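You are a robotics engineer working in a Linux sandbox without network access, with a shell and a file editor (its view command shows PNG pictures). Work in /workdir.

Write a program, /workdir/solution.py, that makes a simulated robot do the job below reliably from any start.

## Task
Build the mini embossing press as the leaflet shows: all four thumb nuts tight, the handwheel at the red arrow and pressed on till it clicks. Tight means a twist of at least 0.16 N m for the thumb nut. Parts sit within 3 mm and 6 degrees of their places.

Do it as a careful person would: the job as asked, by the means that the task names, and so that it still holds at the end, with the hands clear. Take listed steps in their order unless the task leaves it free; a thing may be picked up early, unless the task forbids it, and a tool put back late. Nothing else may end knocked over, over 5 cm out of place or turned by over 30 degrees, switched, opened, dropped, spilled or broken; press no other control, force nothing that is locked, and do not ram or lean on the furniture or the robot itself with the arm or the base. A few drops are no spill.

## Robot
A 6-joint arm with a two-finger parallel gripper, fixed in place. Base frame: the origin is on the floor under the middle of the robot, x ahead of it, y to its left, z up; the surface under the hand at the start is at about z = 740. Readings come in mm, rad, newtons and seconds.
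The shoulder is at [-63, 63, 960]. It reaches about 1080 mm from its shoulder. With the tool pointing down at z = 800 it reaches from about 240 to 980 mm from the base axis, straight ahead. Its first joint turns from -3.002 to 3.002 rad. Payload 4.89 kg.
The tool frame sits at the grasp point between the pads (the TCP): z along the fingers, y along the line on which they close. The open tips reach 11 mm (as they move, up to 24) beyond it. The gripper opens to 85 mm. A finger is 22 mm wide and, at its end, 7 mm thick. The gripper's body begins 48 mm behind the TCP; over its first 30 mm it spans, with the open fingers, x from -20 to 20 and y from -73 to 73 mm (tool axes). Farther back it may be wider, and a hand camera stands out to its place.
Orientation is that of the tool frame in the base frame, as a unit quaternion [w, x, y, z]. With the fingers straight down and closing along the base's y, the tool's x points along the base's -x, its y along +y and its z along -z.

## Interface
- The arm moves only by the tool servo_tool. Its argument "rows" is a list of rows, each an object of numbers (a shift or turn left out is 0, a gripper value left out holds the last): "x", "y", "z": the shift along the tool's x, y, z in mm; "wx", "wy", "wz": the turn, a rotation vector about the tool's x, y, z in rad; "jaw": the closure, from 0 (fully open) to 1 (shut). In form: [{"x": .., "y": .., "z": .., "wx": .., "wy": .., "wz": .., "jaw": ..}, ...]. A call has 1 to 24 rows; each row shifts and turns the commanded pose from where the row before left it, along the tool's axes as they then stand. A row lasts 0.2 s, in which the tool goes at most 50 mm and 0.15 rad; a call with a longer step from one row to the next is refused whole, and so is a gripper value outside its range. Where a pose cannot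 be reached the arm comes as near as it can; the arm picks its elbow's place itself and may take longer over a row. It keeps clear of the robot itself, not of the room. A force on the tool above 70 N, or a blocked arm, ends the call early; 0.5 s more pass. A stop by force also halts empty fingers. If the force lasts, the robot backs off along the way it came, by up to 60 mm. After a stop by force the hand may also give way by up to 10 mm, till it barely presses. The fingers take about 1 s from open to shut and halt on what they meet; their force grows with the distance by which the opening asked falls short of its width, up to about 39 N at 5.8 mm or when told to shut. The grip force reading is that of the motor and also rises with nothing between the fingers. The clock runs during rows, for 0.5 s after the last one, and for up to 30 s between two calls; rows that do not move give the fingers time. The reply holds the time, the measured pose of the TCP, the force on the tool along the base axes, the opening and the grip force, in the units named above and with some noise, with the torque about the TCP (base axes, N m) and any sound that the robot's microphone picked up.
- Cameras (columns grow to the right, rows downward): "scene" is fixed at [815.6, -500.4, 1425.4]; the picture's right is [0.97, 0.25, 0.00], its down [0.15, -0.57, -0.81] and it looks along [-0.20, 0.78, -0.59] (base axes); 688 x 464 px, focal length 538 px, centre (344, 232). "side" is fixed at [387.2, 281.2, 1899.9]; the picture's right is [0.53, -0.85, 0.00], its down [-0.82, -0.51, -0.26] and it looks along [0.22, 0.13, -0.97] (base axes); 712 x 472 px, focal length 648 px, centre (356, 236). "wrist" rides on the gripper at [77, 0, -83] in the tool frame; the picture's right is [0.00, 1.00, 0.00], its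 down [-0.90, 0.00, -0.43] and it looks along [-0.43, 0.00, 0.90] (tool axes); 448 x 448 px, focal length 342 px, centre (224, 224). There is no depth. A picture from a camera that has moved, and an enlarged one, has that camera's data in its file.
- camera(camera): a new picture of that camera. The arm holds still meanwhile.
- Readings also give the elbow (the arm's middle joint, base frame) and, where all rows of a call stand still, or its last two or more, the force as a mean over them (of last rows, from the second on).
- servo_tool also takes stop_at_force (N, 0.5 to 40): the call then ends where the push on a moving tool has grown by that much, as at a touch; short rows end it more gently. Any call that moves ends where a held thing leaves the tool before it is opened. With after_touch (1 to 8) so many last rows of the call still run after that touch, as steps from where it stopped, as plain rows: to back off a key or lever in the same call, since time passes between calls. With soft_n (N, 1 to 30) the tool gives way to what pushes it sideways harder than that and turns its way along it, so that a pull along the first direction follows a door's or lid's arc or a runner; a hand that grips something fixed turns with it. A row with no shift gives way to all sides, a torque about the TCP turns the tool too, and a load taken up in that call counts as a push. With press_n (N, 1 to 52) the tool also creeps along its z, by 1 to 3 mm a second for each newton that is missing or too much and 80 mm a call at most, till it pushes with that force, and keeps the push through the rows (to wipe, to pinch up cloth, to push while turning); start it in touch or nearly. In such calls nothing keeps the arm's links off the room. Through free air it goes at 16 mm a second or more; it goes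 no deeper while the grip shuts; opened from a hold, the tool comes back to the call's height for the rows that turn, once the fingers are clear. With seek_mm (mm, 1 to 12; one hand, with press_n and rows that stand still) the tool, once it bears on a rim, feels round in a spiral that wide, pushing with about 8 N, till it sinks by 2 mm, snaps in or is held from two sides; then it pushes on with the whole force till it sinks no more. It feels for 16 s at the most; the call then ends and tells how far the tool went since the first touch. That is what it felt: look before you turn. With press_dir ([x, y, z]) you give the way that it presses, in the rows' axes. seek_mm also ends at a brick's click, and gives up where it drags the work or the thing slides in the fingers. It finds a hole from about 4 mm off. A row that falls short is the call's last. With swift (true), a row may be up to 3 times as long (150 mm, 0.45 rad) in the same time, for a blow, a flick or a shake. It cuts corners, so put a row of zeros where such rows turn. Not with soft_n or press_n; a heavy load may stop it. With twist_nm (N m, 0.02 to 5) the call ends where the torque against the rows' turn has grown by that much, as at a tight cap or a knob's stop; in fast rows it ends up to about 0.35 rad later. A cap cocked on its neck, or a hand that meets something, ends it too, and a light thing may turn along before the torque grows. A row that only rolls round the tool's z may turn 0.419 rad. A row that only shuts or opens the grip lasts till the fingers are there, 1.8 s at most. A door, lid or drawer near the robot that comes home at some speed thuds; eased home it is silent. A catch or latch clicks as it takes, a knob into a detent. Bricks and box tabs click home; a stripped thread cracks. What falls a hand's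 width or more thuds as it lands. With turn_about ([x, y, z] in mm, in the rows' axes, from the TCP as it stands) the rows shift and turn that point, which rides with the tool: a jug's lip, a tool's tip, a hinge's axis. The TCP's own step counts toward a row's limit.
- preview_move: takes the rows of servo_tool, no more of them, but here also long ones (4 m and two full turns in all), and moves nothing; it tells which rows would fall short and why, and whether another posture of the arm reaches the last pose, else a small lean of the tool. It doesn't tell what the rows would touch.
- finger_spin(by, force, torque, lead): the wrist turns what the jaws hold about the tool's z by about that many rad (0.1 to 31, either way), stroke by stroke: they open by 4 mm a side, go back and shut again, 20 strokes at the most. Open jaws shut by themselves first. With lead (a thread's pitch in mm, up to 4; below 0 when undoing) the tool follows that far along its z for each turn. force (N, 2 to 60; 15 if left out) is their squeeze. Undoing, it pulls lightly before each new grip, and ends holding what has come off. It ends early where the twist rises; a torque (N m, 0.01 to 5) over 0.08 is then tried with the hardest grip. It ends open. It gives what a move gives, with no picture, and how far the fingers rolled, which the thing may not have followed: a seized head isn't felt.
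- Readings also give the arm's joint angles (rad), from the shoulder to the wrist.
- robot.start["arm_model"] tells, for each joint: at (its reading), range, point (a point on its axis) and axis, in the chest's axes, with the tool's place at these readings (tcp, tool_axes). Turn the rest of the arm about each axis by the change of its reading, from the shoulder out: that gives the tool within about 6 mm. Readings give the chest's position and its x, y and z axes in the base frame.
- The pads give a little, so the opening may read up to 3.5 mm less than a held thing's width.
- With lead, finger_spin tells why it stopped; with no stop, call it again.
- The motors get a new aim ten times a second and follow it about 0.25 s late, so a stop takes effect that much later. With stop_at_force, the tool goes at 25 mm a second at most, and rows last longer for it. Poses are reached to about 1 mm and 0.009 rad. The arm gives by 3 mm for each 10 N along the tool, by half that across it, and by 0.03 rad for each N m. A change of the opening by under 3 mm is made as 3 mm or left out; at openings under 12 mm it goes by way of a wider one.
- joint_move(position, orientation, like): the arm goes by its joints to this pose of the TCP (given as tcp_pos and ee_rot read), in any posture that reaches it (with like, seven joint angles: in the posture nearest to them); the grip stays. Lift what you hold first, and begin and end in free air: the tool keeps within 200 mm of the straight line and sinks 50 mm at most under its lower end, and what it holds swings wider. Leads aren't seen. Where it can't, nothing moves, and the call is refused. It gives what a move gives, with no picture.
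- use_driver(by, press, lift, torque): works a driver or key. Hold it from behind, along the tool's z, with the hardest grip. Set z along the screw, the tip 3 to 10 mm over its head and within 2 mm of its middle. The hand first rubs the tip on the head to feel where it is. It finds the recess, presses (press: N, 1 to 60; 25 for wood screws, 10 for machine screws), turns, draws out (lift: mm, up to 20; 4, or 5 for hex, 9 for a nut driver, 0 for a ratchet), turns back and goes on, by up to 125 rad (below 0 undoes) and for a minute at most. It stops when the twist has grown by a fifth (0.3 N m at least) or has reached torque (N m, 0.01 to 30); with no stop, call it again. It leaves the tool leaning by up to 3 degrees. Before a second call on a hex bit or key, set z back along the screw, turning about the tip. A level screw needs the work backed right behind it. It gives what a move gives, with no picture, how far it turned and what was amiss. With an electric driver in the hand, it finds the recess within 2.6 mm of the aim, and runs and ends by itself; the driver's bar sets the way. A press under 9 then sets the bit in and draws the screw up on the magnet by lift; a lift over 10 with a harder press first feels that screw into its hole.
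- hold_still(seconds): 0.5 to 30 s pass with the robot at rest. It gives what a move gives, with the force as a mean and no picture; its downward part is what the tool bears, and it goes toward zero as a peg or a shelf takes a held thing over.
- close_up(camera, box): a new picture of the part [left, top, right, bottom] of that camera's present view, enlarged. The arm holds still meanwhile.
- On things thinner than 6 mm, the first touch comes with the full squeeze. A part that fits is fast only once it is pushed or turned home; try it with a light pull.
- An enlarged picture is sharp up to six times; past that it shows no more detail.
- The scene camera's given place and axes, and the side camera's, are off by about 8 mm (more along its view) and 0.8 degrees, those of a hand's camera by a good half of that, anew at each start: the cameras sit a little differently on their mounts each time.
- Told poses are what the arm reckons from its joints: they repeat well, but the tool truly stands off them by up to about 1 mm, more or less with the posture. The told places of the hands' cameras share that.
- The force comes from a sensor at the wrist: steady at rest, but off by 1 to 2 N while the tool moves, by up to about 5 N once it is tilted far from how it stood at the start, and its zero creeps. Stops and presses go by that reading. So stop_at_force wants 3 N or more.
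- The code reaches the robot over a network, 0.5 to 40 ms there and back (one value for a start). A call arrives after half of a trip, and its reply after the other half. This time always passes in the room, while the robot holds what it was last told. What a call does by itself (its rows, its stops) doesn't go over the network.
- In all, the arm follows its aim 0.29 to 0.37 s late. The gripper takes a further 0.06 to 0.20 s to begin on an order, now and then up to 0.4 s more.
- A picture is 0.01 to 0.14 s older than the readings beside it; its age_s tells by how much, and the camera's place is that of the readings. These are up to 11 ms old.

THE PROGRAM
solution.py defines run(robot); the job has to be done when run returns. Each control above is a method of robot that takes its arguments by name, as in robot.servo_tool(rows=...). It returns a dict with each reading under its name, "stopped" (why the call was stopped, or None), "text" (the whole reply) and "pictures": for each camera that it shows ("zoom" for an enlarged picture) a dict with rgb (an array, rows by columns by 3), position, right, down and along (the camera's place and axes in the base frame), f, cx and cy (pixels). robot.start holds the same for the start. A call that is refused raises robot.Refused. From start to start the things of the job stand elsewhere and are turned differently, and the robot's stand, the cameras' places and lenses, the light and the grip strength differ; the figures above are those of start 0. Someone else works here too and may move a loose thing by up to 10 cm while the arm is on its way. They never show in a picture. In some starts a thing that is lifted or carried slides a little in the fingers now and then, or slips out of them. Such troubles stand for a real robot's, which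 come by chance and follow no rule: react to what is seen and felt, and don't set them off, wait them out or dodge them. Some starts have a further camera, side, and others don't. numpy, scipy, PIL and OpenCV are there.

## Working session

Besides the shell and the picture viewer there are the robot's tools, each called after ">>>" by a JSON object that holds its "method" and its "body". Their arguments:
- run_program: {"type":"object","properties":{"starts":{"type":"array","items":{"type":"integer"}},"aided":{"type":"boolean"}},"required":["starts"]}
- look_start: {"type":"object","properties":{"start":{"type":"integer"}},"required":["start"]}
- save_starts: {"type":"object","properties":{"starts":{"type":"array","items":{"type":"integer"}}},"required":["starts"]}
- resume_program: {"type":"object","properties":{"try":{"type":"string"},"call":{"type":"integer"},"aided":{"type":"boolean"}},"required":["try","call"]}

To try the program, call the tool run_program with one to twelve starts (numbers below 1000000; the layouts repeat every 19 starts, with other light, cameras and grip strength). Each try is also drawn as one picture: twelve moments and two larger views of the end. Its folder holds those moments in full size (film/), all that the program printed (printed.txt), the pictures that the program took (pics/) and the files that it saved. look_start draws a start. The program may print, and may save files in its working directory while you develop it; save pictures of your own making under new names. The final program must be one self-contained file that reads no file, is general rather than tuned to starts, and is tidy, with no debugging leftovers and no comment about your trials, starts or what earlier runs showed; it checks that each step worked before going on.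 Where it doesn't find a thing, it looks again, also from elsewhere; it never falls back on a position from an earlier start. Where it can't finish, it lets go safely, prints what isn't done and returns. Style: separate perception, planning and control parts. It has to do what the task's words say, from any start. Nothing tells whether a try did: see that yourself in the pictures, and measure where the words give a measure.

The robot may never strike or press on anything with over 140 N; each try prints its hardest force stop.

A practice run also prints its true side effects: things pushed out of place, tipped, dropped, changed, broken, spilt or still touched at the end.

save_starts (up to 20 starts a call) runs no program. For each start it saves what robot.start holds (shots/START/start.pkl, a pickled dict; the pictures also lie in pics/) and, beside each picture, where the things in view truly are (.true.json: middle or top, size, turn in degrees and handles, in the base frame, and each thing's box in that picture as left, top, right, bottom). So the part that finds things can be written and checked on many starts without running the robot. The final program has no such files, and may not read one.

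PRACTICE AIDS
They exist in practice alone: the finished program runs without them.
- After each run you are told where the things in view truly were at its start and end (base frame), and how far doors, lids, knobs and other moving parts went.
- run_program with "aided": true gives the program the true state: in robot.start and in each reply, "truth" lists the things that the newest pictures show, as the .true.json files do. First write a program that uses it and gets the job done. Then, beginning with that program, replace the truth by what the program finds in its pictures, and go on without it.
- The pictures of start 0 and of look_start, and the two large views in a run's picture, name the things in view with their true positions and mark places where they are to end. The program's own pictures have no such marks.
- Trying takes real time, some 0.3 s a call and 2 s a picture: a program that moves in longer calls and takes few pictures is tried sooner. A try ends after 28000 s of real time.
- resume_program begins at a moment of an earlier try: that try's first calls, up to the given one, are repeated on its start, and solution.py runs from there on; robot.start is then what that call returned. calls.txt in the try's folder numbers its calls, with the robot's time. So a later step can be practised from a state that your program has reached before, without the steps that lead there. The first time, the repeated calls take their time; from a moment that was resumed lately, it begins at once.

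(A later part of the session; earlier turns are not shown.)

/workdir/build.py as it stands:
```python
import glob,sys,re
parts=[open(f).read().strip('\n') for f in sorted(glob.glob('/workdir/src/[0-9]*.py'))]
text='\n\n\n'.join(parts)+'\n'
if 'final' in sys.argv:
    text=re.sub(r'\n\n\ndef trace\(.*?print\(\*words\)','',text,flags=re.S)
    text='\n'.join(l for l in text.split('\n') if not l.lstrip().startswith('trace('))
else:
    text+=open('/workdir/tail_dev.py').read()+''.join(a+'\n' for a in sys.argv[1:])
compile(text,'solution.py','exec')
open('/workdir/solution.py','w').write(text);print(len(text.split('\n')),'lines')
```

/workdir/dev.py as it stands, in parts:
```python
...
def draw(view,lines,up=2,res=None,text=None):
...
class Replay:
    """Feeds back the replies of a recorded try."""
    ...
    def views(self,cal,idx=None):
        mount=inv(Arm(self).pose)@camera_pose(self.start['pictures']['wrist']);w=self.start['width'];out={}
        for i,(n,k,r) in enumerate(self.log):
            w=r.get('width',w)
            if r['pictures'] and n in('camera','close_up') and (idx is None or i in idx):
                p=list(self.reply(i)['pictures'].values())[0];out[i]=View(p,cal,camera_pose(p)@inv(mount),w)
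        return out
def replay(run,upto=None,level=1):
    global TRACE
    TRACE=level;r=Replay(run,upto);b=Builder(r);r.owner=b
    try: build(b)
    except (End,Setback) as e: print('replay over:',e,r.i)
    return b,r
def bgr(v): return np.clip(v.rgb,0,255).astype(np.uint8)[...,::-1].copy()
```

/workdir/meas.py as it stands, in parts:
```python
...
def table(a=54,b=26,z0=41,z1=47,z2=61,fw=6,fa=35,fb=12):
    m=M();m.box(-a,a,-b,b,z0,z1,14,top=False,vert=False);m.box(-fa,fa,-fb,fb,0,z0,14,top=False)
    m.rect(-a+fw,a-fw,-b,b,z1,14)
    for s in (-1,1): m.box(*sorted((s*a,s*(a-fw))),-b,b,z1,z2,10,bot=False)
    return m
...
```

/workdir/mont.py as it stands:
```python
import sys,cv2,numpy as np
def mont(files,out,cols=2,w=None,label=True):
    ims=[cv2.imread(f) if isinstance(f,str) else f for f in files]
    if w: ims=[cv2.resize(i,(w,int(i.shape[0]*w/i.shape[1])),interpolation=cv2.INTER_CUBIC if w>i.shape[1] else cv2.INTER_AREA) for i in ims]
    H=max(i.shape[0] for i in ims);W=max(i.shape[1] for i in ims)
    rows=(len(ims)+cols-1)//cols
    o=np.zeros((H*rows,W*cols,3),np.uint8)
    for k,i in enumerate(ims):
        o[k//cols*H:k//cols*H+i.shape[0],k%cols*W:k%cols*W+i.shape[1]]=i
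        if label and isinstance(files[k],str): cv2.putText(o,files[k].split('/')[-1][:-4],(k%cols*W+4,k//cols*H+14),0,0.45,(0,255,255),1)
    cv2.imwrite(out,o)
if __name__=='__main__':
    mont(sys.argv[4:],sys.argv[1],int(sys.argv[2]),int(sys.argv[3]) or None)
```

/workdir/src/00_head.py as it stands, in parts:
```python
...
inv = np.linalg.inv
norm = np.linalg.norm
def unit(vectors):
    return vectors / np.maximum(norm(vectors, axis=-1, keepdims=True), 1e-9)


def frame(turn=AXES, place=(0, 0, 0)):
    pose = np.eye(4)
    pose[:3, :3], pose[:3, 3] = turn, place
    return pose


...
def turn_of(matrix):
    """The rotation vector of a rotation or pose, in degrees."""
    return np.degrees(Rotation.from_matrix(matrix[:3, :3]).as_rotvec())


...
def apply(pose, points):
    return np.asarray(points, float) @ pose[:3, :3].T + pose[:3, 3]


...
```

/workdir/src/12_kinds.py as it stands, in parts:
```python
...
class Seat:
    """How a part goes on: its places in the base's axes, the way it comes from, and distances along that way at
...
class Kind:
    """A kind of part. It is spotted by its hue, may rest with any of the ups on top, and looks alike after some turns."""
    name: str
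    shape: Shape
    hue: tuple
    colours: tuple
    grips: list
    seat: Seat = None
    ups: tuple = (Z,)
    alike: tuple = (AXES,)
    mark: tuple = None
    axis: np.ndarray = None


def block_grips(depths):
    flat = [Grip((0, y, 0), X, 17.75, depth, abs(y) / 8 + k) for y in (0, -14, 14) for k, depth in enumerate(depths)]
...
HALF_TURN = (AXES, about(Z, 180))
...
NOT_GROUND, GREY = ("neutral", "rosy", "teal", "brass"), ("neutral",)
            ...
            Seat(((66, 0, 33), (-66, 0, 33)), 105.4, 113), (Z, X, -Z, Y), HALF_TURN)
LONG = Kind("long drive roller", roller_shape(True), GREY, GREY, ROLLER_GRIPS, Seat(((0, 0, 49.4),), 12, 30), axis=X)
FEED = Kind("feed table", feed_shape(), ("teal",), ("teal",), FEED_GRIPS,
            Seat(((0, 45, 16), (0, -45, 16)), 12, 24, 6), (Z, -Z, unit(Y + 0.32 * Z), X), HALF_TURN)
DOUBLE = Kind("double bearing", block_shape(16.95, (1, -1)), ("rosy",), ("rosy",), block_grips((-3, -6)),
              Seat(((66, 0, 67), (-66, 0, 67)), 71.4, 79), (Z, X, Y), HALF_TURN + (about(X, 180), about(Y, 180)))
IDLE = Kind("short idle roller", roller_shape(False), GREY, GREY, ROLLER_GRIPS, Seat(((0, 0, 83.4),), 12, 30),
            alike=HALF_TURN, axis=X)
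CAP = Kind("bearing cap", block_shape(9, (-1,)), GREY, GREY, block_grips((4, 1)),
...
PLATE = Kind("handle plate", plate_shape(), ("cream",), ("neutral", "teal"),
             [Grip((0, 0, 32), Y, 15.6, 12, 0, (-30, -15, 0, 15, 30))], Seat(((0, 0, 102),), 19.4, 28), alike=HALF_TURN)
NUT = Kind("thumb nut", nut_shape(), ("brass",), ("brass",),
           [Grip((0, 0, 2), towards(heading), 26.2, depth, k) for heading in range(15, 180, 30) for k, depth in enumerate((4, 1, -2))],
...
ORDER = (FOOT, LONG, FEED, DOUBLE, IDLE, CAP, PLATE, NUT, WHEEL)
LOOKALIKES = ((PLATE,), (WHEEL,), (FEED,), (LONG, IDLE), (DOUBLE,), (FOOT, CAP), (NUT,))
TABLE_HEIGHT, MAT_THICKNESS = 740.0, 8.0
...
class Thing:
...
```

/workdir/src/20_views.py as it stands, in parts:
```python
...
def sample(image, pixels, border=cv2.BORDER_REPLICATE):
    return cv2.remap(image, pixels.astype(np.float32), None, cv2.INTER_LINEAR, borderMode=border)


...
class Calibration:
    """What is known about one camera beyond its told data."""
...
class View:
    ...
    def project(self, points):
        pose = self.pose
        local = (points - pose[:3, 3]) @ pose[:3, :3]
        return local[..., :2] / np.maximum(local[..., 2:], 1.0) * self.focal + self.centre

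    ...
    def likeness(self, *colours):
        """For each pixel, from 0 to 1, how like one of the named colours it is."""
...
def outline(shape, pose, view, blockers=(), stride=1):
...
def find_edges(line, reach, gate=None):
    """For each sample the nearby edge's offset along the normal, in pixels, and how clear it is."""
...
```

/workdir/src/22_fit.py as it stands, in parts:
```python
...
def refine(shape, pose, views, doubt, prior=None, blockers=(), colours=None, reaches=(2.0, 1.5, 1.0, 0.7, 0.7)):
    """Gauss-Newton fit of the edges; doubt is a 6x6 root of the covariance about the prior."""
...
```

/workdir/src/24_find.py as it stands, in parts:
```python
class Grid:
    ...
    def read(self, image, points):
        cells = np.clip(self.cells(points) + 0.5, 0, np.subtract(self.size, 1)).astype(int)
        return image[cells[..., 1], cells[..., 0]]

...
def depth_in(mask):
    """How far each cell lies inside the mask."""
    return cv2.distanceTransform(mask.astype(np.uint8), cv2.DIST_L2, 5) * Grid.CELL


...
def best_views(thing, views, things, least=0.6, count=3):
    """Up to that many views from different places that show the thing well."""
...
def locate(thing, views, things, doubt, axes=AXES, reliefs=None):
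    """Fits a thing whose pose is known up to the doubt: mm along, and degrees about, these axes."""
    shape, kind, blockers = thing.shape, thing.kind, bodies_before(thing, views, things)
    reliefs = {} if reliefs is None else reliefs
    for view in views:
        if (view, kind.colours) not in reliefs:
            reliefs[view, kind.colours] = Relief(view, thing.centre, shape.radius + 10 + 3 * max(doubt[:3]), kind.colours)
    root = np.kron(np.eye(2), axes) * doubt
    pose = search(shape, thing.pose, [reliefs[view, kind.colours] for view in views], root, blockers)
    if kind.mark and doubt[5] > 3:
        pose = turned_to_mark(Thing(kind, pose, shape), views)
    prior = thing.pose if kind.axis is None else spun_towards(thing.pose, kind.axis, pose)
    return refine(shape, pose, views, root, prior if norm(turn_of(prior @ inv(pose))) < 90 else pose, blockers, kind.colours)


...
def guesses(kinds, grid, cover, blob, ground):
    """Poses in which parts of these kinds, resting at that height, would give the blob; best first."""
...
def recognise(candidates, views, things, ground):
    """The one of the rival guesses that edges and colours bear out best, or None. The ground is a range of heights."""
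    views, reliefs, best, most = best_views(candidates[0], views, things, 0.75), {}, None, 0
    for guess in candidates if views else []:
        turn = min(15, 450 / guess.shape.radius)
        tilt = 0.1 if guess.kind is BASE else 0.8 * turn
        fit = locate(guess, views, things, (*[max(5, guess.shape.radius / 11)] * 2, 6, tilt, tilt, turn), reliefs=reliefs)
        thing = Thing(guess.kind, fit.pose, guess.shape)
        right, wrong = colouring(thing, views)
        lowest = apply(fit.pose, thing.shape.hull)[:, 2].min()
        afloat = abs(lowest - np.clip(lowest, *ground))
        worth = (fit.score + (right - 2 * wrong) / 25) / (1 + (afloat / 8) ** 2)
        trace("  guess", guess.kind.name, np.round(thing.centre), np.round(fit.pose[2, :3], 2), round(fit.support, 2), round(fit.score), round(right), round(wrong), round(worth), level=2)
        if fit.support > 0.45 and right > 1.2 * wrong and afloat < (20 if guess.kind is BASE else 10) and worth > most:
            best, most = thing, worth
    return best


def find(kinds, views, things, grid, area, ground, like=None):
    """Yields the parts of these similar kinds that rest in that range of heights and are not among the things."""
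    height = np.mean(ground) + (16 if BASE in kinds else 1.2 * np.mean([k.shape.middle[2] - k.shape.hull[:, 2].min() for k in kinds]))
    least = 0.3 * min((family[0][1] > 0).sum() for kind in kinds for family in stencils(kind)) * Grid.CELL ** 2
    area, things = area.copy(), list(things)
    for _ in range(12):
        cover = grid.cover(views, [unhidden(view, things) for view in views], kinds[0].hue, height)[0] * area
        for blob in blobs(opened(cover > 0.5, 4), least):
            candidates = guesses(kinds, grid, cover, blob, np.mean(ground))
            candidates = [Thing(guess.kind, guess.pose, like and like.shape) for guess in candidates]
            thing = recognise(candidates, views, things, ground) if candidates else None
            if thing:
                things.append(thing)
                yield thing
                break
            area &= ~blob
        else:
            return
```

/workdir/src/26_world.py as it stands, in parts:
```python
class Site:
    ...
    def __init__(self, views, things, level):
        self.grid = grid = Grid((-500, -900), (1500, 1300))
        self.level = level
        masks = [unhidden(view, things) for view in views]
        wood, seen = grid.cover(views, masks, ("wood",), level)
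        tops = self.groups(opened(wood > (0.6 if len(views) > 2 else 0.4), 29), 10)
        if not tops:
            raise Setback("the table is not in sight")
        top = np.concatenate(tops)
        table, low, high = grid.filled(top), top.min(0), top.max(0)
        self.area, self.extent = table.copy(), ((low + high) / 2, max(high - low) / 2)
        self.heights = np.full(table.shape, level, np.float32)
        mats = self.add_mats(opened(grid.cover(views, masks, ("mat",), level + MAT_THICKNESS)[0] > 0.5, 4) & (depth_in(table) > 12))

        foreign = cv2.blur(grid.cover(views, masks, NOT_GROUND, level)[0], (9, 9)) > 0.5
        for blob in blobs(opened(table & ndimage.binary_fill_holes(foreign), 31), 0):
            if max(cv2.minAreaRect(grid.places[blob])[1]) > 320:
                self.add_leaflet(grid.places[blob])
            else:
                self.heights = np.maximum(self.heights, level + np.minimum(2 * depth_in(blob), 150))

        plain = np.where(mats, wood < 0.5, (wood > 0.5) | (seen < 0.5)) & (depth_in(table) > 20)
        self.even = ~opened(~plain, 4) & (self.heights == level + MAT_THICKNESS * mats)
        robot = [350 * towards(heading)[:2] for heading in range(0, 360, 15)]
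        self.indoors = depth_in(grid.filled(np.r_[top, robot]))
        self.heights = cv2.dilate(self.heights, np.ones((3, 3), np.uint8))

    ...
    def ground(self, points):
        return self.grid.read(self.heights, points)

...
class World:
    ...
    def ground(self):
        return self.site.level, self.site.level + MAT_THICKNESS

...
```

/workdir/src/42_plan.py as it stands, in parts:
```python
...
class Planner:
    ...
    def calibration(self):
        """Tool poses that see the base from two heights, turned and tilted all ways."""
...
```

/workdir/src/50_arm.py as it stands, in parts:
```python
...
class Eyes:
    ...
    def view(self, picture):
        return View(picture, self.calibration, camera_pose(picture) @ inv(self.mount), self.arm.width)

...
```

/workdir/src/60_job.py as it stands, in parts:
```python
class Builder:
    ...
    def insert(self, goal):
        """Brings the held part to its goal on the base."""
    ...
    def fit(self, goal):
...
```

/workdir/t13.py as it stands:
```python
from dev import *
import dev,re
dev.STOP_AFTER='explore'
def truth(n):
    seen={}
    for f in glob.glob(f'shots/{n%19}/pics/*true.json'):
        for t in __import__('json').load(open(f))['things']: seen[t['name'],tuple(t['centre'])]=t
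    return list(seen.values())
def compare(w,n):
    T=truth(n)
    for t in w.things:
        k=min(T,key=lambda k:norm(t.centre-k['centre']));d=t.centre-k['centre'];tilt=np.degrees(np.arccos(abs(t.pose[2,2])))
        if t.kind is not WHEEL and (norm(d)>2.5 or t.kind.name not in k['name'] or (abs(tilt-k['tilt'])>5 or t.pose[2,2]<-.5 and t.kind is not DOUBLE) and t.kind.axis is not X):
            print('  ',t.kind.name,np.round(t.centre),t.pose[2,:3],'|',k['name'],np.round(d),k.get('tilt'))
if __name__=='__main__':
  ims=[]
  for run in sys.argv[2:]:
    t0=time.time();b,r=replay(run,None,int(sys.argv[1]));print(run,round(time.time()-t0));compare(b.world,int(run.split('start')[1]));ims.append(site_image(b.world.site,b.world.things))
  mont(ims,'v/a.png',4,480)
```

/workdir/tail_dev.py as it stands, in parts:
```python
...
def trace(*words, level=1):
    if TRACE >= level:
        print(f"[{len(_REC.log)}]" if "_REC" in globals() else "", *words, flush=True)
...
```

```bash
cd /workdir && time python t13.py 2 019_start2 2>&1 | grep -v sighting | cut -c1-150 | head -150
```

```text
  guess base [1110.  528.  796.] [-0. -0.  1.] 0.25 -97 18463 2011 353
  guess base [766. 349. 798.] [-0.  0.  1.] 0.63 1860 61736 3491 3495
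calibrated 12 [-0.06 -5.88 -4.16  0.21  0.37 -0.01] [757.  347.2 738.4] -118.7
  confirm base [ 0.1  0.2 -0.4  0.   0.   0. ] 0.78
  guess handle plate [826. 107. 776.] [-0.   -0.01  1.  ] 0.85 1146 34673 620 945
  guess handle plate [1421.  290.  752.] [-0.07 -0.03  1.  ] 0.18 -67 1696 7747 -203
  guess handle plate [1288.  434.  756.] [-0.11  0.06  0.99] 0.2 -96 5120 13017 -294
  guess handwheel [988. 521. 760.] [0.1  0.27 0.96] 0.33 43 8106 1030 201
  guess handwheel [936.   9. 762.] [-0. -0.  1.] 0.67 689 13538 585 1183
  guess handwheel [526. 493. 761.] [-0.08 -0.08  0.99] 0.13 -312 5805 8505 -760
  guess feed table [1027.  114.  775.] [0. 0. 1.] 0.81 660 16561 1757 1182
  guess feed table [1066.  118.  779.] [-0.07  0.05 -1.  ] 0.29 -24 14132 2576 335
  guess feed table [1024.  114.  762.] [-0.02  0.98  0.2 ] 0.21 -131 12117 5287 -68
  guess feed table [1021.  113.  765.] [-0.    0.98  0.22] 0.2 -145 11390 5548 -133
  guess feed table [1084.  123.  786.] [ 0.97 -0.11 -0.21] 0.3 -1 11023 5192 6
  guess feed table [1071.  116.  783.] [ 0.99  0.05 -0.14] 0.2 -150 11191 6300 -49
  guess feed table [890. 200. 776.] [-0. -0.  1.] 0.77 670 18427 1276 1305
  guess feed table [909. 199. 764.] [-0.01  0.02 -1.  ] 0.35 97 16696 2173 385
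  guess feed table [905. 211. 767.] [0.01 0.79 0.62] 0.38 116 17370 2696 587
  guess feed table [903. 208. 764.] [-0.    0.97  0.24] 0.32 31 15072 2449 438
  guess feed table [870. 224. 799.] [1.   0.07 0.03] 0.13 -281 7532 8505 -660
  guess feed table [876. 231. 799.] [ 1.   -0.09  0.02] 0.16 -189 8798 6715 -374
  guess feed table [838. 113. 801.] [ 0.99  0.12 -0.01] 0.15 -204 3786 10490 -892
  guess feed table [836. 115. 804.] [ 1.   -0.01  0.05] 0.13 -270 3305 12093 -942
  guess short idle roller [1445.  294.  764.] [-0.03  0.01  1.  ] 0.33 12 4361 121 173
  guess long drive roller [1255.  481.  758.] [-0.01  0.    1.  ] 0.13 -43 3075 1148 -12
  guess long drive roller [1453.  287.  764.] [ 0. -0.  1.] 0.32 7 4697 195 167
  guess long drive roller [841. 131. 756.] [-0.   -0.02  1.  ] 0.36 81 10439 3523 217
  guess long drive roller [813.  85. 765.] [-0.    0.01  1.  ] 0.35 69 12297 1231 389
  guess short idle roller [830. 142. 756.] [0.   0.01 1.  ] 0.39 95 9430 3288 210
  guess short idle roller [1447.  130.  754.] [0.04 0.   1.  ] 0.27 -18 7851 117 273
  guess long drive roller [1439.  121.  753.] [ 0.03 -0.01  1.  ] 0.25 -38 8533 158 258
  guess long drive roller [1440.  121.  752.] [-0.04  0.    1.  ] 0.24 -50 8540 173 244
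  guess long drive roller [ 471. 1026.  764.] [0.   0.01 1.  ] 0.26 -17 3857 125 118
  guess long drive roller [ 464. 1023.  759.] [0.02 0.   1.  ] 0.31 4 4003 68 159
  guess short idle roller [ 480. 1034.  765.] [ 0.01 -0.02  1.  ] 0.34 14 3548 102 131
  guess long drive roller [774. -24. 761.] [ 0.02 -0.02  1.  ] 0.46 211 11565 1772 532
  guess short idle roller [763. -14. 759.] [-0.04 -0.01  1.  ] 0.48 204 10570 1609 498
  guess long drive roller [753.  -3. 759.] [-0.04 -0.01  1.  ] 0.41 139 10417 2361 367
  guess short idle roller [804.  27. 762.] [ 0.04 -0.01  1.  ] 0.47 191 11069 931 559
  guess long drive roller [793.  37. 762.] [0.03 0.02 1.  ] 0.38 109 10871 2260 363
  guess long drive roller [815.  16. 761.] [-0.04 -0.02  1.  ] 0.4 130 11421 1525 465
  guess short idle roller [628. 469. 751.] [0.01 0.02 1.  ] 0.2 -113 7694 5324 -205
  guess long drive roller [645. 459. 751.] [-0.02 -0.01  1.  ] 0.22 -108 8134 5988 -225
  guess long drive roller [590. 491. 752.] [0.01 0.   1.  ] 0.21 -119 7422 6442 -302
  guess short idle roller [496. 338. 757.] [0.   0.01 1.  ] 0.19 -116 7039 6145 -326
  guess long drive roller [503. 364. 757.] [-0.01  0.01  1.  ] 0.19 -152 7373 7065 -422
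  guess long drive roller [486. 303. 758.] [ 0.   -0.01  1.  ] 0.2 -113 6521 6892 -404
  guess short idle roller [463. 471. 761.] [-0.01 -0.01  1.  ] 0.2 -115 5203 7436 -502
  guess long drive roller [426. 442. 761.] [-0.01 -0.    1.  ] 0.17 -170 4689 9363 -732
  guess long drive roller [467. 475. 761.] [-0.01 -0.    1.  ] 0.16 -190 5239 8792 -684
  guess short idle roller [432. 594. 764.] [-0.03  0.    1.  ] 0.19 -119 4608 8482 -601
  guess long drive roller [421. 606. 764.] [-0.05 -0.01  1.  ] 0.18 -153 4593 9150 -700
  guess long drive roller [441. 585. 766.] [0.02 0.   1.  ] 0.17 -167 4517 9515 -651
  guess double bearing [1151.  573.  759.] [-0.04 -0.04  1.  ] 0.26 -17 3178 136 99
  guess double bearing [1147.  568.  756.] [ 1.    0.05 -0.01] 0.28 -9 2998 166 97
  guess double bearing [1174.  554.  777.] [-0.07  0.99 -0.12] 0.16 -54 1756 1674 -115
  guess double bearing [510. 472. 782.] [0.04 0.99 0.11] 0.36 52 3413 1751 48
  guess double bearing [520. 495. 772.] [ 1.   -0.01 -0.04] 0.41 128 5475 3906 7
  guess double bearing [526. 489. 764.] [ 0.02 -0.01  1.  ] 0.78 558 6073 559 756
  guess double bearing [387. 358. 785.] [ 0.03  1.   -0.02] 0.39 75 2918 1861 43
  guess double bearing [366. 357. 764.] [-0.    0.01  1.  ] 0.76 465 5055 907 594
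  guess double bearing [366. 362. 765.] [ 0.98 -0.06  0.17] 0.29 -11 5164 3965 -92
  guess double bearing [1098.  601.  771.] [0.05 1.   0.04] 0.25 -20 1160 1031 -33
  guess double bearing [1092.  592.  764.] [0.01 0.03 1.  ] 0.33 9 966 678 -6
  guess double bearing [1083.  592.  755.] [ 0.99 -0.05  0.15] 0.31 3 1496 1072 -23
  guess foot bearing [873.  67. 753.] [1.   0.05 0.02] 0.35 56 8677 509 362
  guess foot bearing [873.  67. 752.] [ 1.   -0.05 -0.04] 0.39 95 8718 512 403
  guess bearing cap [877. 101. 754.] [1.   0.01 0.06] 0.36 62 5142 927 193
  guess bearing cap [877. 101. 754.] [ 1.   -0.01 -0.06] 0.39 87 5144 927 218
  guess bearing cap [877. 101. 754.] [-0.04  0.01  1.  ] 0.4 98 5093 948 226
  guess bearing cap [877. 101. 754.] [-0.04 -0.01 -1.  ] 0.35 50 5053 928 178
  guess foot bearing [876. 101. 746.] [-0.06  0.01  1.  ] 0.38 87 6109 1771 74
  guess foot bearing [876. 101. 746.] [-0.06 -0.01 -1.  ] 0.42 128 6134 1792 89
  guess foot bearing [891.  86. 778.] [-0.1   0.99 -0.03] 0.09 -203 3006 4097 -410
  guess foot bearing [890.  86. 778.] [0.1  1.   0.01] 0.09 -218 3063 4015 -417
  guess foot bearing [1217.  525.  788.] [0.07 0.99 0.12] 0.14 -57 3164 76 61
  guess foot bearing [1217.  523.  788.] [-0.12  0.99 -0.09] 0.14 -60 3111 76 56
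  guess bearing cap [1224.  513.  751.] [-0.53  0.1   0.85] 0.35 18 969 792 -6
  guess bearing cap [1224.  512.  752.] [-0.47 -0.15 -0.87] 0.35 16 997 805 -7
  guess bearing cap [1227.  518.  760.] [ 0.96  0.06 -0.27] 0.31 3 2119 186 73
  guess bearing cap [1224.  511.  753.] [ 0.84 -0.11 -0.53] 0.29 -2 991 802 -25
  guess foot bearing [1219.  514.  753.] [-0.03  0.03  1.  ] 0.19 -43 1820 1620 -84
  guess foot bearing [1223.  509.  756.] [ 0.06 -0.08 -1.  ] 0.19 -43 1914 1376 -65
  guess foot bearing [1464.  273.  751.] [1. 0. 0.] 0.0 0 0 0 0
  guess foot bearing [1464.  273.  751.] [ 1. -0.  0.] 0.0 0 0 0 0
  guess bearing cap [1232.  -73.  755.] [-0.67  0.06  0.74] 0.48 59 1398 166 101
  guess bearing cap [1232.  -79.  756.] [-0.02  0.05 -1.  ] 0.29 -5 1970 87 67
  guess foot bearing [1230.  -79.  765.] [-0.06 -0.02  1.  ] 0.28 -9 2826 84 97
  guess foot bearing [1230.  -79.  765.] [-0.06  0.02 -1.  ] 0.26 -15 2828 84 91
  guess bearing cap [1277.  -26.  757.] [0.74 0.03 0.67] 0.55 84 1475 70 137
  guess bearing cap [1276.  -28.  756.] [ 0.74 -0.07 -0.67] 0.56 85 1472 65 138
  guess foot bearing [1216.  -88.  783.] [-0.21  0.97 -0.12] 0.19 -37 2670 37 67
  guess foot bearing [1216.  -92.  782.] [ 0.17  0.99 -0.02] 0.19 -41 2663 31 63
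  guess foot bearing [ 520. 1055.  775.] [0.52 0.85 0.03] 0.48 61 1527 143 109
  guess foot bearing [ 520. 1055.  775.] [-0.52  0.85 -0.03] 0.45 55 1514 131 104
  guess foot bearing [ 506. 1058.  767.] [0.12 0.07 0.99] 0.3 2 2328 99 87
  guess foot bearing [ 513. 1048.  754.] [-0.05 -0.04 -1.  ] 0.33 12 1059 1511 -56
  guess bearing cap [ 507. 1050.  753.] [-0.05 -0.01  1.  ] 0.36 19 1070 798 -2
  guess bearing cap [ 502. 1054.  755.] [ 0.51 -0.13 -0.85] 0.43 43 1274 108 85
  guess bearing cap [ 505. 1050.  752.] [ 0.99 -0.1   0.06] 0.36 18 1161 854 -4
  guess bearing cap [ 505. 1050.  751.] [ 0.99  0.09 -0.06] 0.33 11 1151 847 -10
  guess bearing cap [1336.   27.  752.] [ 0.75 -0.04  0.66] 0.58 84 1599 57 142
  guess bearing cap [1337.   33.  756.] [ 0.75  0.05 -0.66] 0.54 78 1552 32 137
  guess foot bearing [1339.   33.  767.] [-0.08  0.01  1.  ] 0.21 -34 2811 21 73
  guess foot bearing [1338.   34.  766.] [-0.22 -0.   -0.97] 0.21 -31 2609 79 66
  guess bearing cap [1335.   39.  753.] [-0.16 -0.05  0.99] 0.23 -21 1254 766 -32
  guess bearing cap [1339.   32.  759.] [ 0.06 -0.02 -1.  ] 0.22 -24 1893 42 45
  guess foot bearing [1323.   20.  785.] [-0.16  0.98  0.09] 0.13 -57 2862 25 56
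  guess foot bearing [1323.   21.  784.] [ 0.2   0.98 -0.08] 0.13 -63 2784 25 47
  guess foot bearing [1340.   31.  764.] [ 0.98 -0.12 -0.18] 0.22 -29 2980 68 83
  guess foot bearing [1341.   30.  764.] [0.99 0.08 0.07] 0.18 -44 3091 87 56
  guess foot bearing [ 482. 1013.  779.] [ 0.52  0.85 -0.07] 0.5 67 1524 78 122
  guess foot bearing [ 481. 1013.  778.] [-0.52  0.86 -0.03] 0.44 53 1480 101 104
  guess bearing cap [ 462. 1004.  754.] [-0.1   0.02  0.99] 0.38 25 1071 856 0
  guess bearing cap [ 463. 1004.  753.] [-0.1  -0.02 -0.99] 0.34 14 1073 858 -12
  guess foot bearing [ 459. 1010.  768.] [0.15 0.03 0.99] 0.35 18 2368 77 99
  guess foot bearing [464. 999. 752.] [-0.11 -0.02 -0.99] 0.34 14 1088 1640 -53
  guess bearing cap [ 459. 1003.  750.] [0.99 0.02 0.11] 0.36 19 1066 867 -7
  guess bearing cap [ 461. 1004.  751.] [ 0.99 -0.12 -0.1 ] 0.3 1 988 781 -21
  guess foot bearing [437. 980. 778.] [0.37 0.93 0.03] 0.36 56 5487 293 252
  guess foot bearing [439. 982. 778.] [-0.37  0.93 -0.03] 0.34 38 5374 300 229
  guess bearing cap [417. 973. 756.] [-0.07  0.04  1.  ] 0.3 -4 5277 372 177
  guess bearing cap [413. 973. 753.] [-0.03 -0.04 -1.  ] 0.3 -5 5275 340 179
  guess foot bearing [419. 977. 758.] [ 0.2  -0.03  0.98] 0.3 5 7062 320 262
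  guess foot bearing [419. 977. 758.] [ 0.23  0.02 -0.97] 0.33 27 6753 354 268
  guess bearing cap [416. 972. 757.] [0.99 0.1  0.1 ] 0.31 5 5018 401 174
  guess bearing cap [416. 974. 754.] [ 0.99 -0.11 -0.05] 0.29 -9 5038 313 168
  guess foot bearing [1401.   88.  759.] [-0.17 -0.01  0.99] 0.21 -63 5863 84 165
  guess foot bearing [1398.   89.  762.] [-0.21 -0.   -0.98] 0.2 -66 5690 60 157
  guess bearing cap [1401.   90.  755.] [ 0.98 -0.02  0.19] 0.19 -74 4098 131 79
  guess bearing cap [1401.   87.  753.] [ 0.99  0.04 -0.14] 0.22 -49 4214 116 111
  guess bearing cap [1400.   88.  754.] [-0.06 -0.04  1.  ] 0.2 -64 4206 137 94
  guess bearing cap [1401.   85.  751.] [-0.12  0.06 -0.99] 0.22 -50 4425 117 117
  guess foot bearing [1383.   76.  783.] [-0.08  1.   -0.  ] 0.15 -104 6530 55 153
  guess foot bearing [1384.   76.  783.] [ 0.08  1.   -0.  ] 0.15 -115 6450 56 139
  guess foot bearing [1394.   86.  762.] [ 0.99 -0.11  0.  ] 0.16 -98 6124 323 112
  guess foot bearing [1391.   87.  763.] [0.99 0.07 0.07] 0.14 -115 5866 378 71
  guess foot bearing [620. 478. 753.] [0.99 0.02 0.11] 0.3 -2 7234 2959 51
  guess foot bearing [620. 477. 754.] [ 0.99  0.   -0.12] 0.31 6 7261 2922 63
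  guess foot bearing [615. 470. 763.] [0.01 0.   1.  ] 0.78 526 6956 426 770
  guess foot bearing [615. 470. 763.] [ 0.01 -0.   -1.  ] 0.72 433 6960 427 677
  guess bearing cap [615. 471. 770.] [0.11 0.01 0.99] 0.62 312 5521 134 133
  guess bearing cap [615. 471. 771.] [ 0.99  0.01 -0.12] 0.56 249 5541 137 113
  guess bearing cap [615. 471. 770.] [ 0.99 -0.01  0.12] 0.55 242 5551 137 117
  guess bearing cap [615. 470. 771.] [ 0.03  0.01 -1.  ] 0.66 378 5742 133 128
  guess foot bearing [596. 485. 779.] [0.08 0.98 0.16] 0.25 -40 3300 2278 -90
  guess foot bearing [598. 490. 777.] [-0.06  0.99 -0.12] 0.3 3 2879 2803 -100
  guess foot bearing [491. 335. 763.] [-0.01 -0.    1.  ] 0.76 519 6629 361 755
  guess foot bearing [491. 335. 763.] [-0.01  0.   -1.  ] 0.7 426 6594 358 661
real	0m27.670s
user	0m29.500s
sys	0m0.560s
```

```bash
cd /workdir && time python t13.py 1 019_start2 019_start4 2>&1 | cut -c1-150 | head -50; python - <<'E'
from dev import *
r=Replay('019_start2');vs=r.views(Calibration())
mont([bgr(v) for v in list(vs.values())[:11]],'v/b.png',4,400)
E
```

```text
calibrated 12 [-0.06 -5.88 -4.16  0.21  0.37 -0.01] [757.  347.2 738.4] -118.7
found 21 missing ['handle plate']
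019_start2 26
   feed table [1027.  114.  775.] [0. 0. 1.] | feed table [ 1.  2. -4.] 0
   feed table [890. 200. 776.] [-0. -0.  1.] | feed table [-1.  2. -3.] 0
   long drive roller [774. -24. 761.] [ 0.02 -0.02  1.  ] | long drive roller [-0.  1. -2.] 90
   double bearing [526. 489. 764.] [ 0.02 -0.01  1.  ] | double bearing [-2.  1. -1.] 0
   bearing cap [1276.  -28.  756.] [ 0.74 -0.07 -0.67] | feed table [ 250. -140.  -23.] 0
   foot bearing [ 520. 1055.  775.] [0.52 0.85 0.03] | thumb nut [-37. 395.  28.] 0
   bearing cap [1336.   27.  752.] [ 0.75 -0.04  0.66] | feed table [310. -85. -27.] 0
   foot bearing [ 482. 1013.  779.] [ 0.52  0.85 -0.07] | thumb nut [-75. 353.  32.] 0
   bearing cap [440. 578. 755.] [ 0.07 -0.01  1.  ] | bearing cap [-1.  2. -2.] 0
   bearing cap [1217.  -84.  759.] [ 0.75  0.01 -0.67] | feed table [ 191. -196.  -20.] 0
   bearing cap [ 993. -316.  755.] [ 0.85  0.06 -0.53] | long drive roller [ 219. -291.   -8.] 90
   thumb nut [555. 661. 745.] [-0.01 -0.01  1.  ] | thumb nut [-2.  1. -2.] 0
   base [757. 347. 799.] [ 0. -0.  1.] | press base [-1.  1. -2.] 0
calibrated 12 [ 3.44  3.9   3.55  0.23 -0.13 -0.21] [498.2 424.1 739. ] -44.2
found 15 missing ['long drive roller', 'handle plate']
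019_start4 23
   feed table [965. 315. 768.] [ 0. -0.  1.] | feed table [ 0. -1. -3.] 0
   short idle roller [560.  81. 763.] [-0.01 -0.01  1.  ] | long drive roller [-12.  10.   0.] 90
real	0m49.380s
user	0m53.129s
sys	0m0.795s
```

View /workdir/v/a.png

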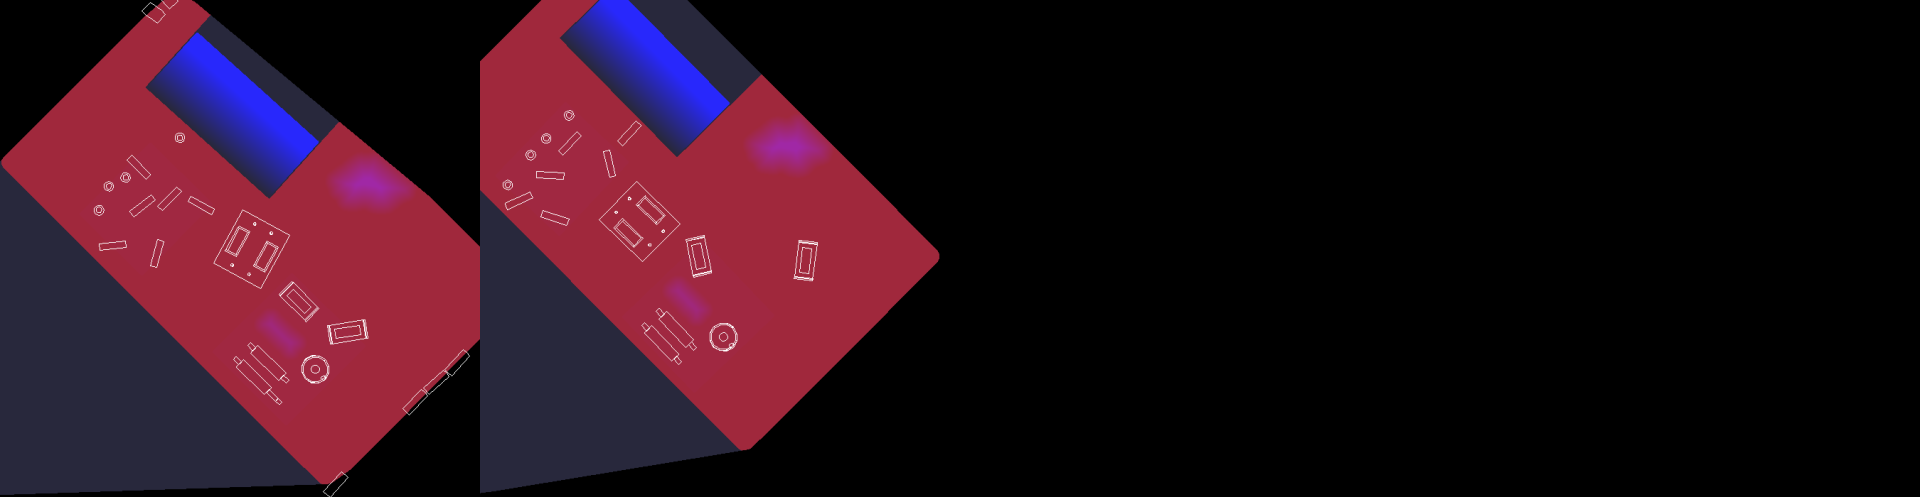

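View /workdir/v/b.png

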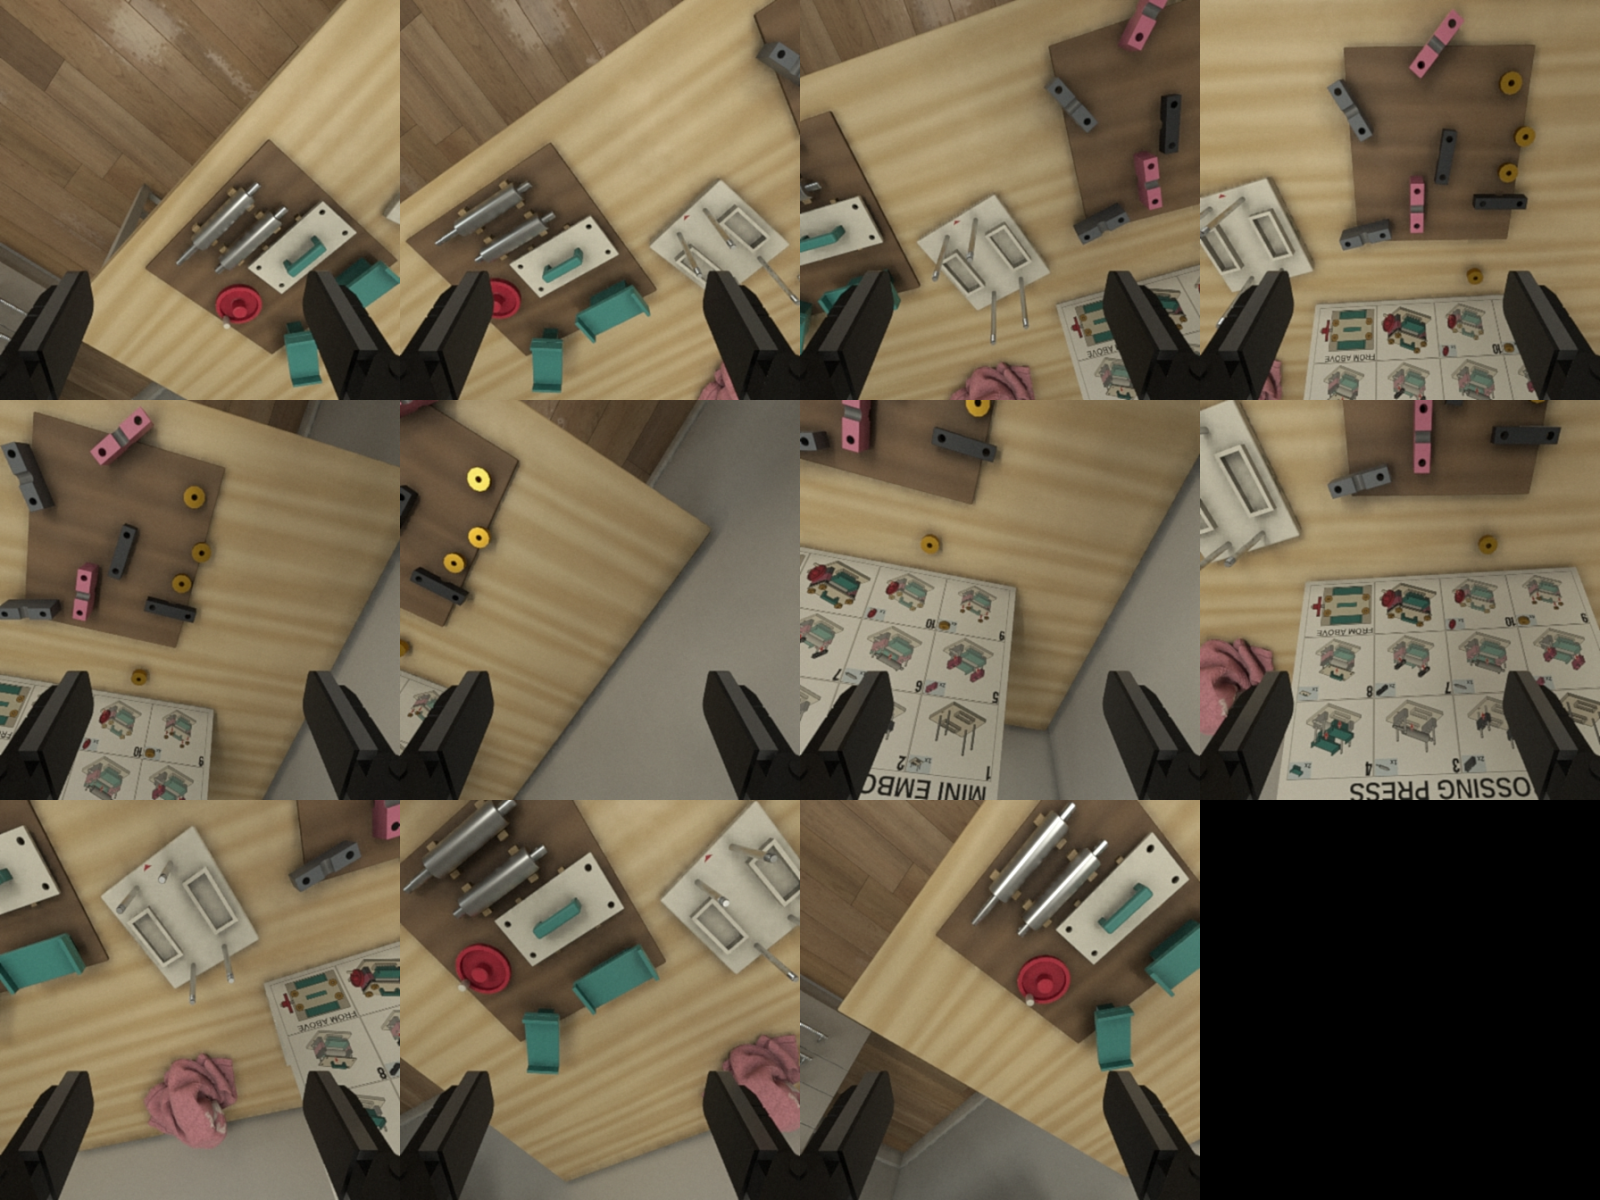

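```bash
cd /workdir && cat > t14.py <<'E'
from dev import *
import dev
dev.STOP_AFTER='explore'
ims=[]
for run in sys.argv[1:]:
    b,r=replay(run,None,0);vs=list(r.views(b.eyes.calibration).values())
    pickle.dump(dict(cal=(b.eyes.calibration.error,b.eyes.calibration.cast),things=[(t.kind.name,t.pose) for t in b.world.things]),open(f'v/{run}.pkl','wb'))
    for t in b.world.loose:
        if t.kind in(LONG,IDLE):
            for v in best_views(t,vs,b.world.things):
                l=outline(t.shape,t.pose,v);res=find_edges(l,1.5,v.likeness(*t.kind.colours));im=draw(v,[l],5,[res]);c=(v.project(t.centre)*5).astype(int)
                ims.append(np.pad(im,((400,400),(400,400),(0,0)))[c[1]:c[1]+800,c[0]:c[0]+800])
mont(ims,'v/a.png',3,560)
E
python t14.py 019_start4
```

```text
(no output)
```

View /workdir/v/a.png

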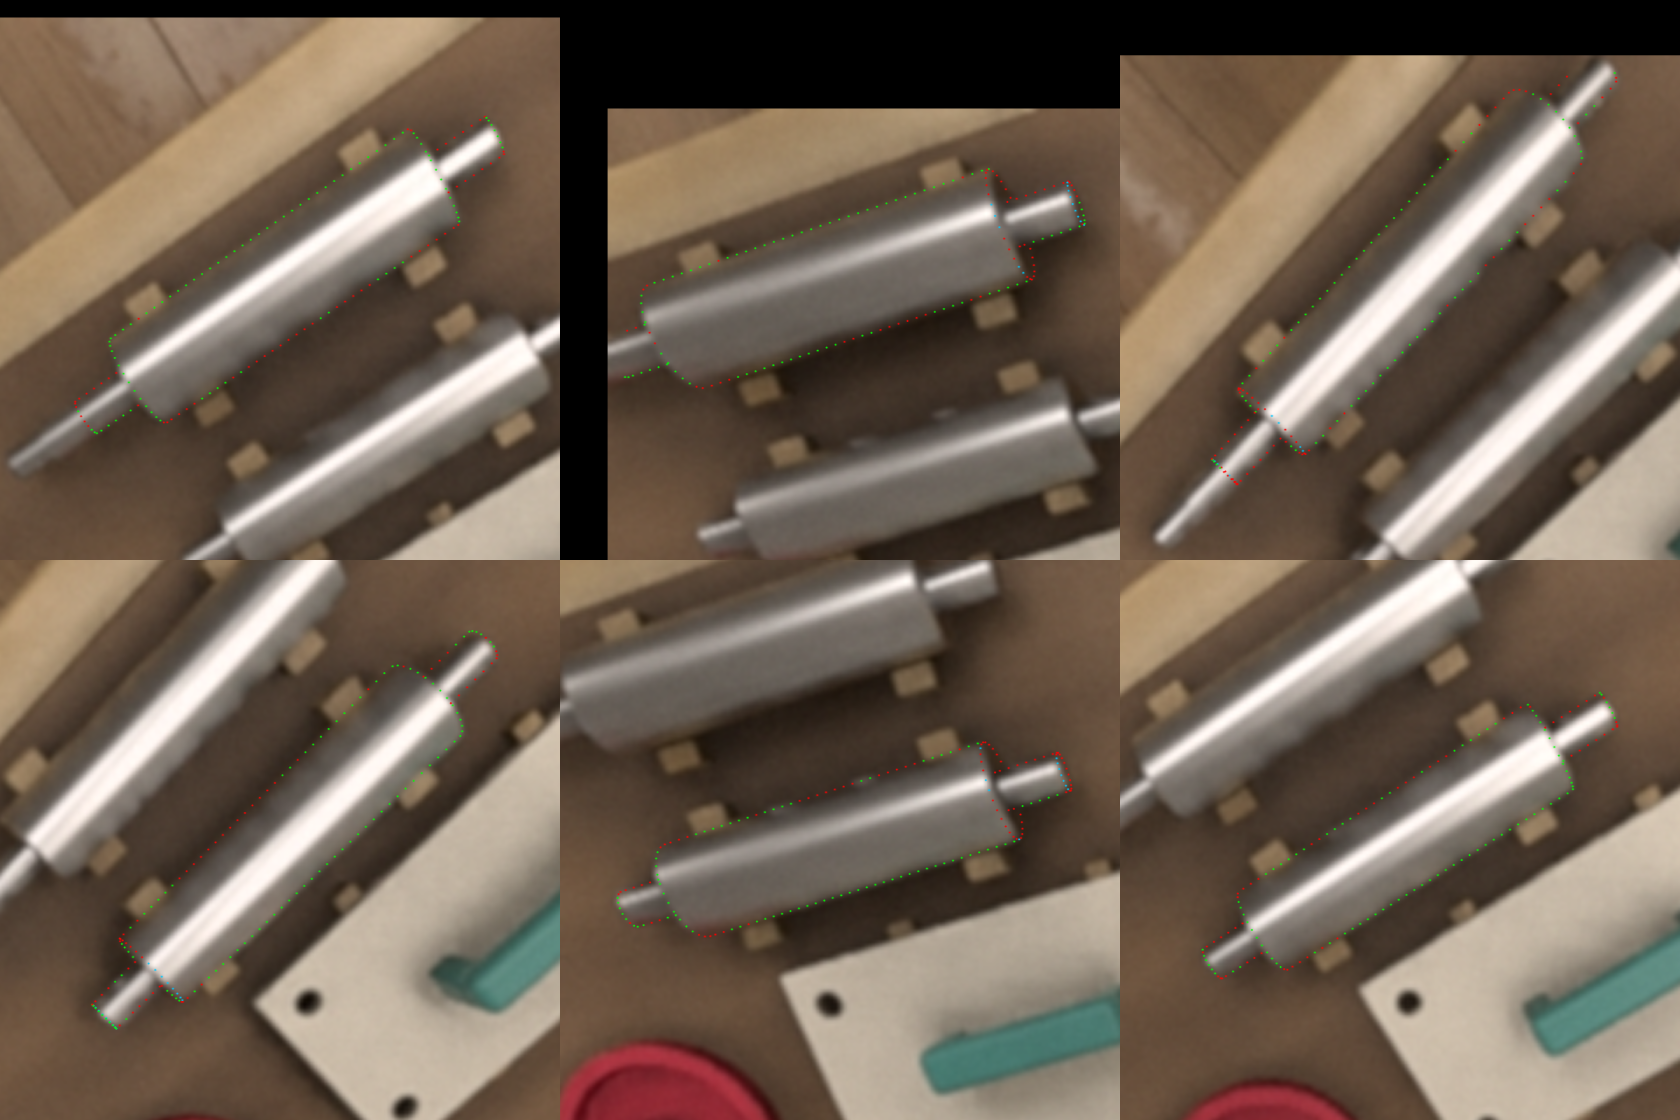

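```bash
cd /workdir && python - <<'E'
import re
def sub(f,a,b,n=1):
    s=open(f).read();assert s.count(a)>=1,(f,a);open(f,'w').write(s.replace(a,b) if n==0 else s.replace(a,b,n))
open('ed.py','w').write('''def sub(f,a,b,n=1):
    f='/workdir/src/'+[g for g in __import__('os').listdir('/workdir/src') if g.startswith(f)][0]
    s=open(f).read();assert s.count(a)>=1,(f,a);assert n==0 or s.count(a)==n,(f,a,s.count(a));open(f,'w').write(s.replace(a,b))
def between(f,a,b,new):
    f='/workdir/src/'+[g for g in __import__('os').listdir('/workdir/src') if g.startswith(f)][0]
    s=open(f).read();assert s.count(a)==1,(a,s.count(a));i=s.index(a);j=s.index(b,i+1) if b else len(s);open(f,'w').write(s[:i]+new+s[j:])
''')
E
python - <<'E'
import sys;sys.path.insert(0,'/workdir')
from ed import *
sub('12','''    """A kind of part. It is spotted by its hue, may rest with any of the ups on top, and looks alike after some turns."""''',
'''    """A kind of part. It is spotted by its hue, may rest with any of the ups on top, and looks alike after some turns.

    It may lie on a stand of some height; crispness is how well its edges show compared to a matt part's.
    """''')
sub('12','''    axis: np.ndarray = None
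''','''    axis: np.ndarray = None
    stand: float = 0.0
    crispness: float = 1.0
''')
sub('12','Seat(((0, 0, 49.4),), 12, 30), axis=X)','Seat(((0, 0, 49.4),), 12, 30),\n            axis=X, crispness=0.7)')
sub('12','alike=HALF_TURN, axis=X)','alike=HALF_TURN, axis=X, crispness=0.7)')
sub('12','Seat(((0, 0, 102),), 19.4, 28), alike=HALF_TURN)','Seat(((0, 0, 102),), 19.4, 28),\n             alike=HALF_TURN, stand=10)')
sub('12','(LONG, IDLE), (DOUBLE,)','(IDLE,), (DOUBLE,)')
sub('24','''    return refine(shape, pose, views, root, prior if norm(turn_of(prior @ inv(pose))) < 90 else pose, blockers, kind.colours)
''','''    fit = refine(shape, pose, views, root, prior if norm(turn_of(prior @ inv(pose))) < 90 else pose, blockers, kind.colours)
    fit.support /= kind.crispness
    return fit


def which_roller(thing, views):
    """Tells the rollers apart, and the long one's ends, by where a shaft shows beyond the short journal."""
    def shaft(pose):
        line = [[apply(pose, (x, 0, 0)) + y * unit(np.cross(Z, pose[:3, 0])) for x in range(84, 101, 2)] for y in (0, -13, 13)]
        shown = [sample(view.likeness(*GREY) * view.clear, view.project(np.array(line)), cv2.BORDER_CONSTANT).mean(1) for view in views]
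        return max(middle - min(flanks) for middle, *flanks in shown)

    pose = max((thing.pose @ frame(turn) for turn in HALF_TURN), key=shaft)
    trace("  shaft", [round(shaft(thing.pose @ frame(turn)), 2) for turn in HALF_TURN], level=2)
    return Thing(LONG, pose) if shaft(pose) > 0.4 else thing
''')
sub('24','afloat = abs(lowest - np.clip(lowest, *ground))','afloat = abs(lowest - np.clip(lowest, ground[0], ground[1] + guess.kind.stand))')
sub('24','''            best, most = thing, worth
    return best
''','''            best, most = thing, worth
    return which_roller(best, views) if best and best.kind is IDLE else best
''')
sub('24','''    area, things = area.copy(), list(things)
''','''    height, area, things = height + kinds[0].stand, area.copy(), list(things)
''')
sub('24','guesses(kinds, grid, cover, blob, np.mean(ground))','guesses(kinds, grid, cover, blob, np.mean(ground) + kinds[0].stand)')
sub('26','self.area, self.extent = table.copy(), ((low + high) / 2, max(high - low) / 2)',
'''self.area = (depth_in(table) > 20) & (norm(grid.places, axis=2) < 1230)
        self.extent = (low + high) / 2, max(high - low) / 2''')
E
python t13.py 2 019_start2 019_start4 2>&1 | grep -v "guess\|sighting" | cut -c1-150 | head -50; python build.py
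```

```text
calibrated 12 [-0.06 -5.88 -4.16  0.21  0.37 -0.01] [757.  347.2 738.4] -118.7
  confirm base [ 0.1  0.2 -0.4  0.   0.   0. ] 0.78
  shaft [np.float32(0.0), np.float32(1.0)]
  shaft [np.float32(0.0), np.float32(0.0)]
found 16 missing []
019_start2 15
   feed table [1027.  114.  775.] [0. 0. 1.] | feed table [ 1.  2. -4.] 0
   feed table [890. 200. 776.] [-0. -0.  1.] | feed table [-1.  2. -3.] 0
   double bearing [526. 489. 764.] [ 0.02 -0.01  1.  ] | double bearing [-2.  1. -1.] 0
   bearing cap [440. 578. 755.] [ 0.07 -0.01  1.  ] | bearing cap [-1.  2. -2.] 0
   thumb nut [555. 661. 745.] [-0.01 -0.01  1.  ] | thumb nut [-2.  1. -2.] 0
   base [757. 347. 799.] [ 0. -0.  1.] | press base [-1.  1. -2.] 0
calibrated 12 [ 3.44  3.9   3.55  0.23 -0.13 -0.21] [498.2 424.1 739. ] -44.2
  confirm base [-0.2  0.2 -0.3 -0.   0.  -0. ] 0.74
  shaft [np.float32(0.03), np.float32(1.0)]
  shaft [np.float32(0.0), np.float32(0.0)]
found 17 missing []
019_start4 16
   handle plate [626. 200. 779.] [ 0.   -0.01  1.  ] | handle plate [-2. -1.  3.] 0
   feed table [965. 315. 768.] [ 0. -0.  1.] | feed table [ 0. -1. -3.] 0
   double bearing [863. 689. 782.] [0.02 1.   0.05] | feed table [-102.  373.   11.] 0
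2065 lines
```

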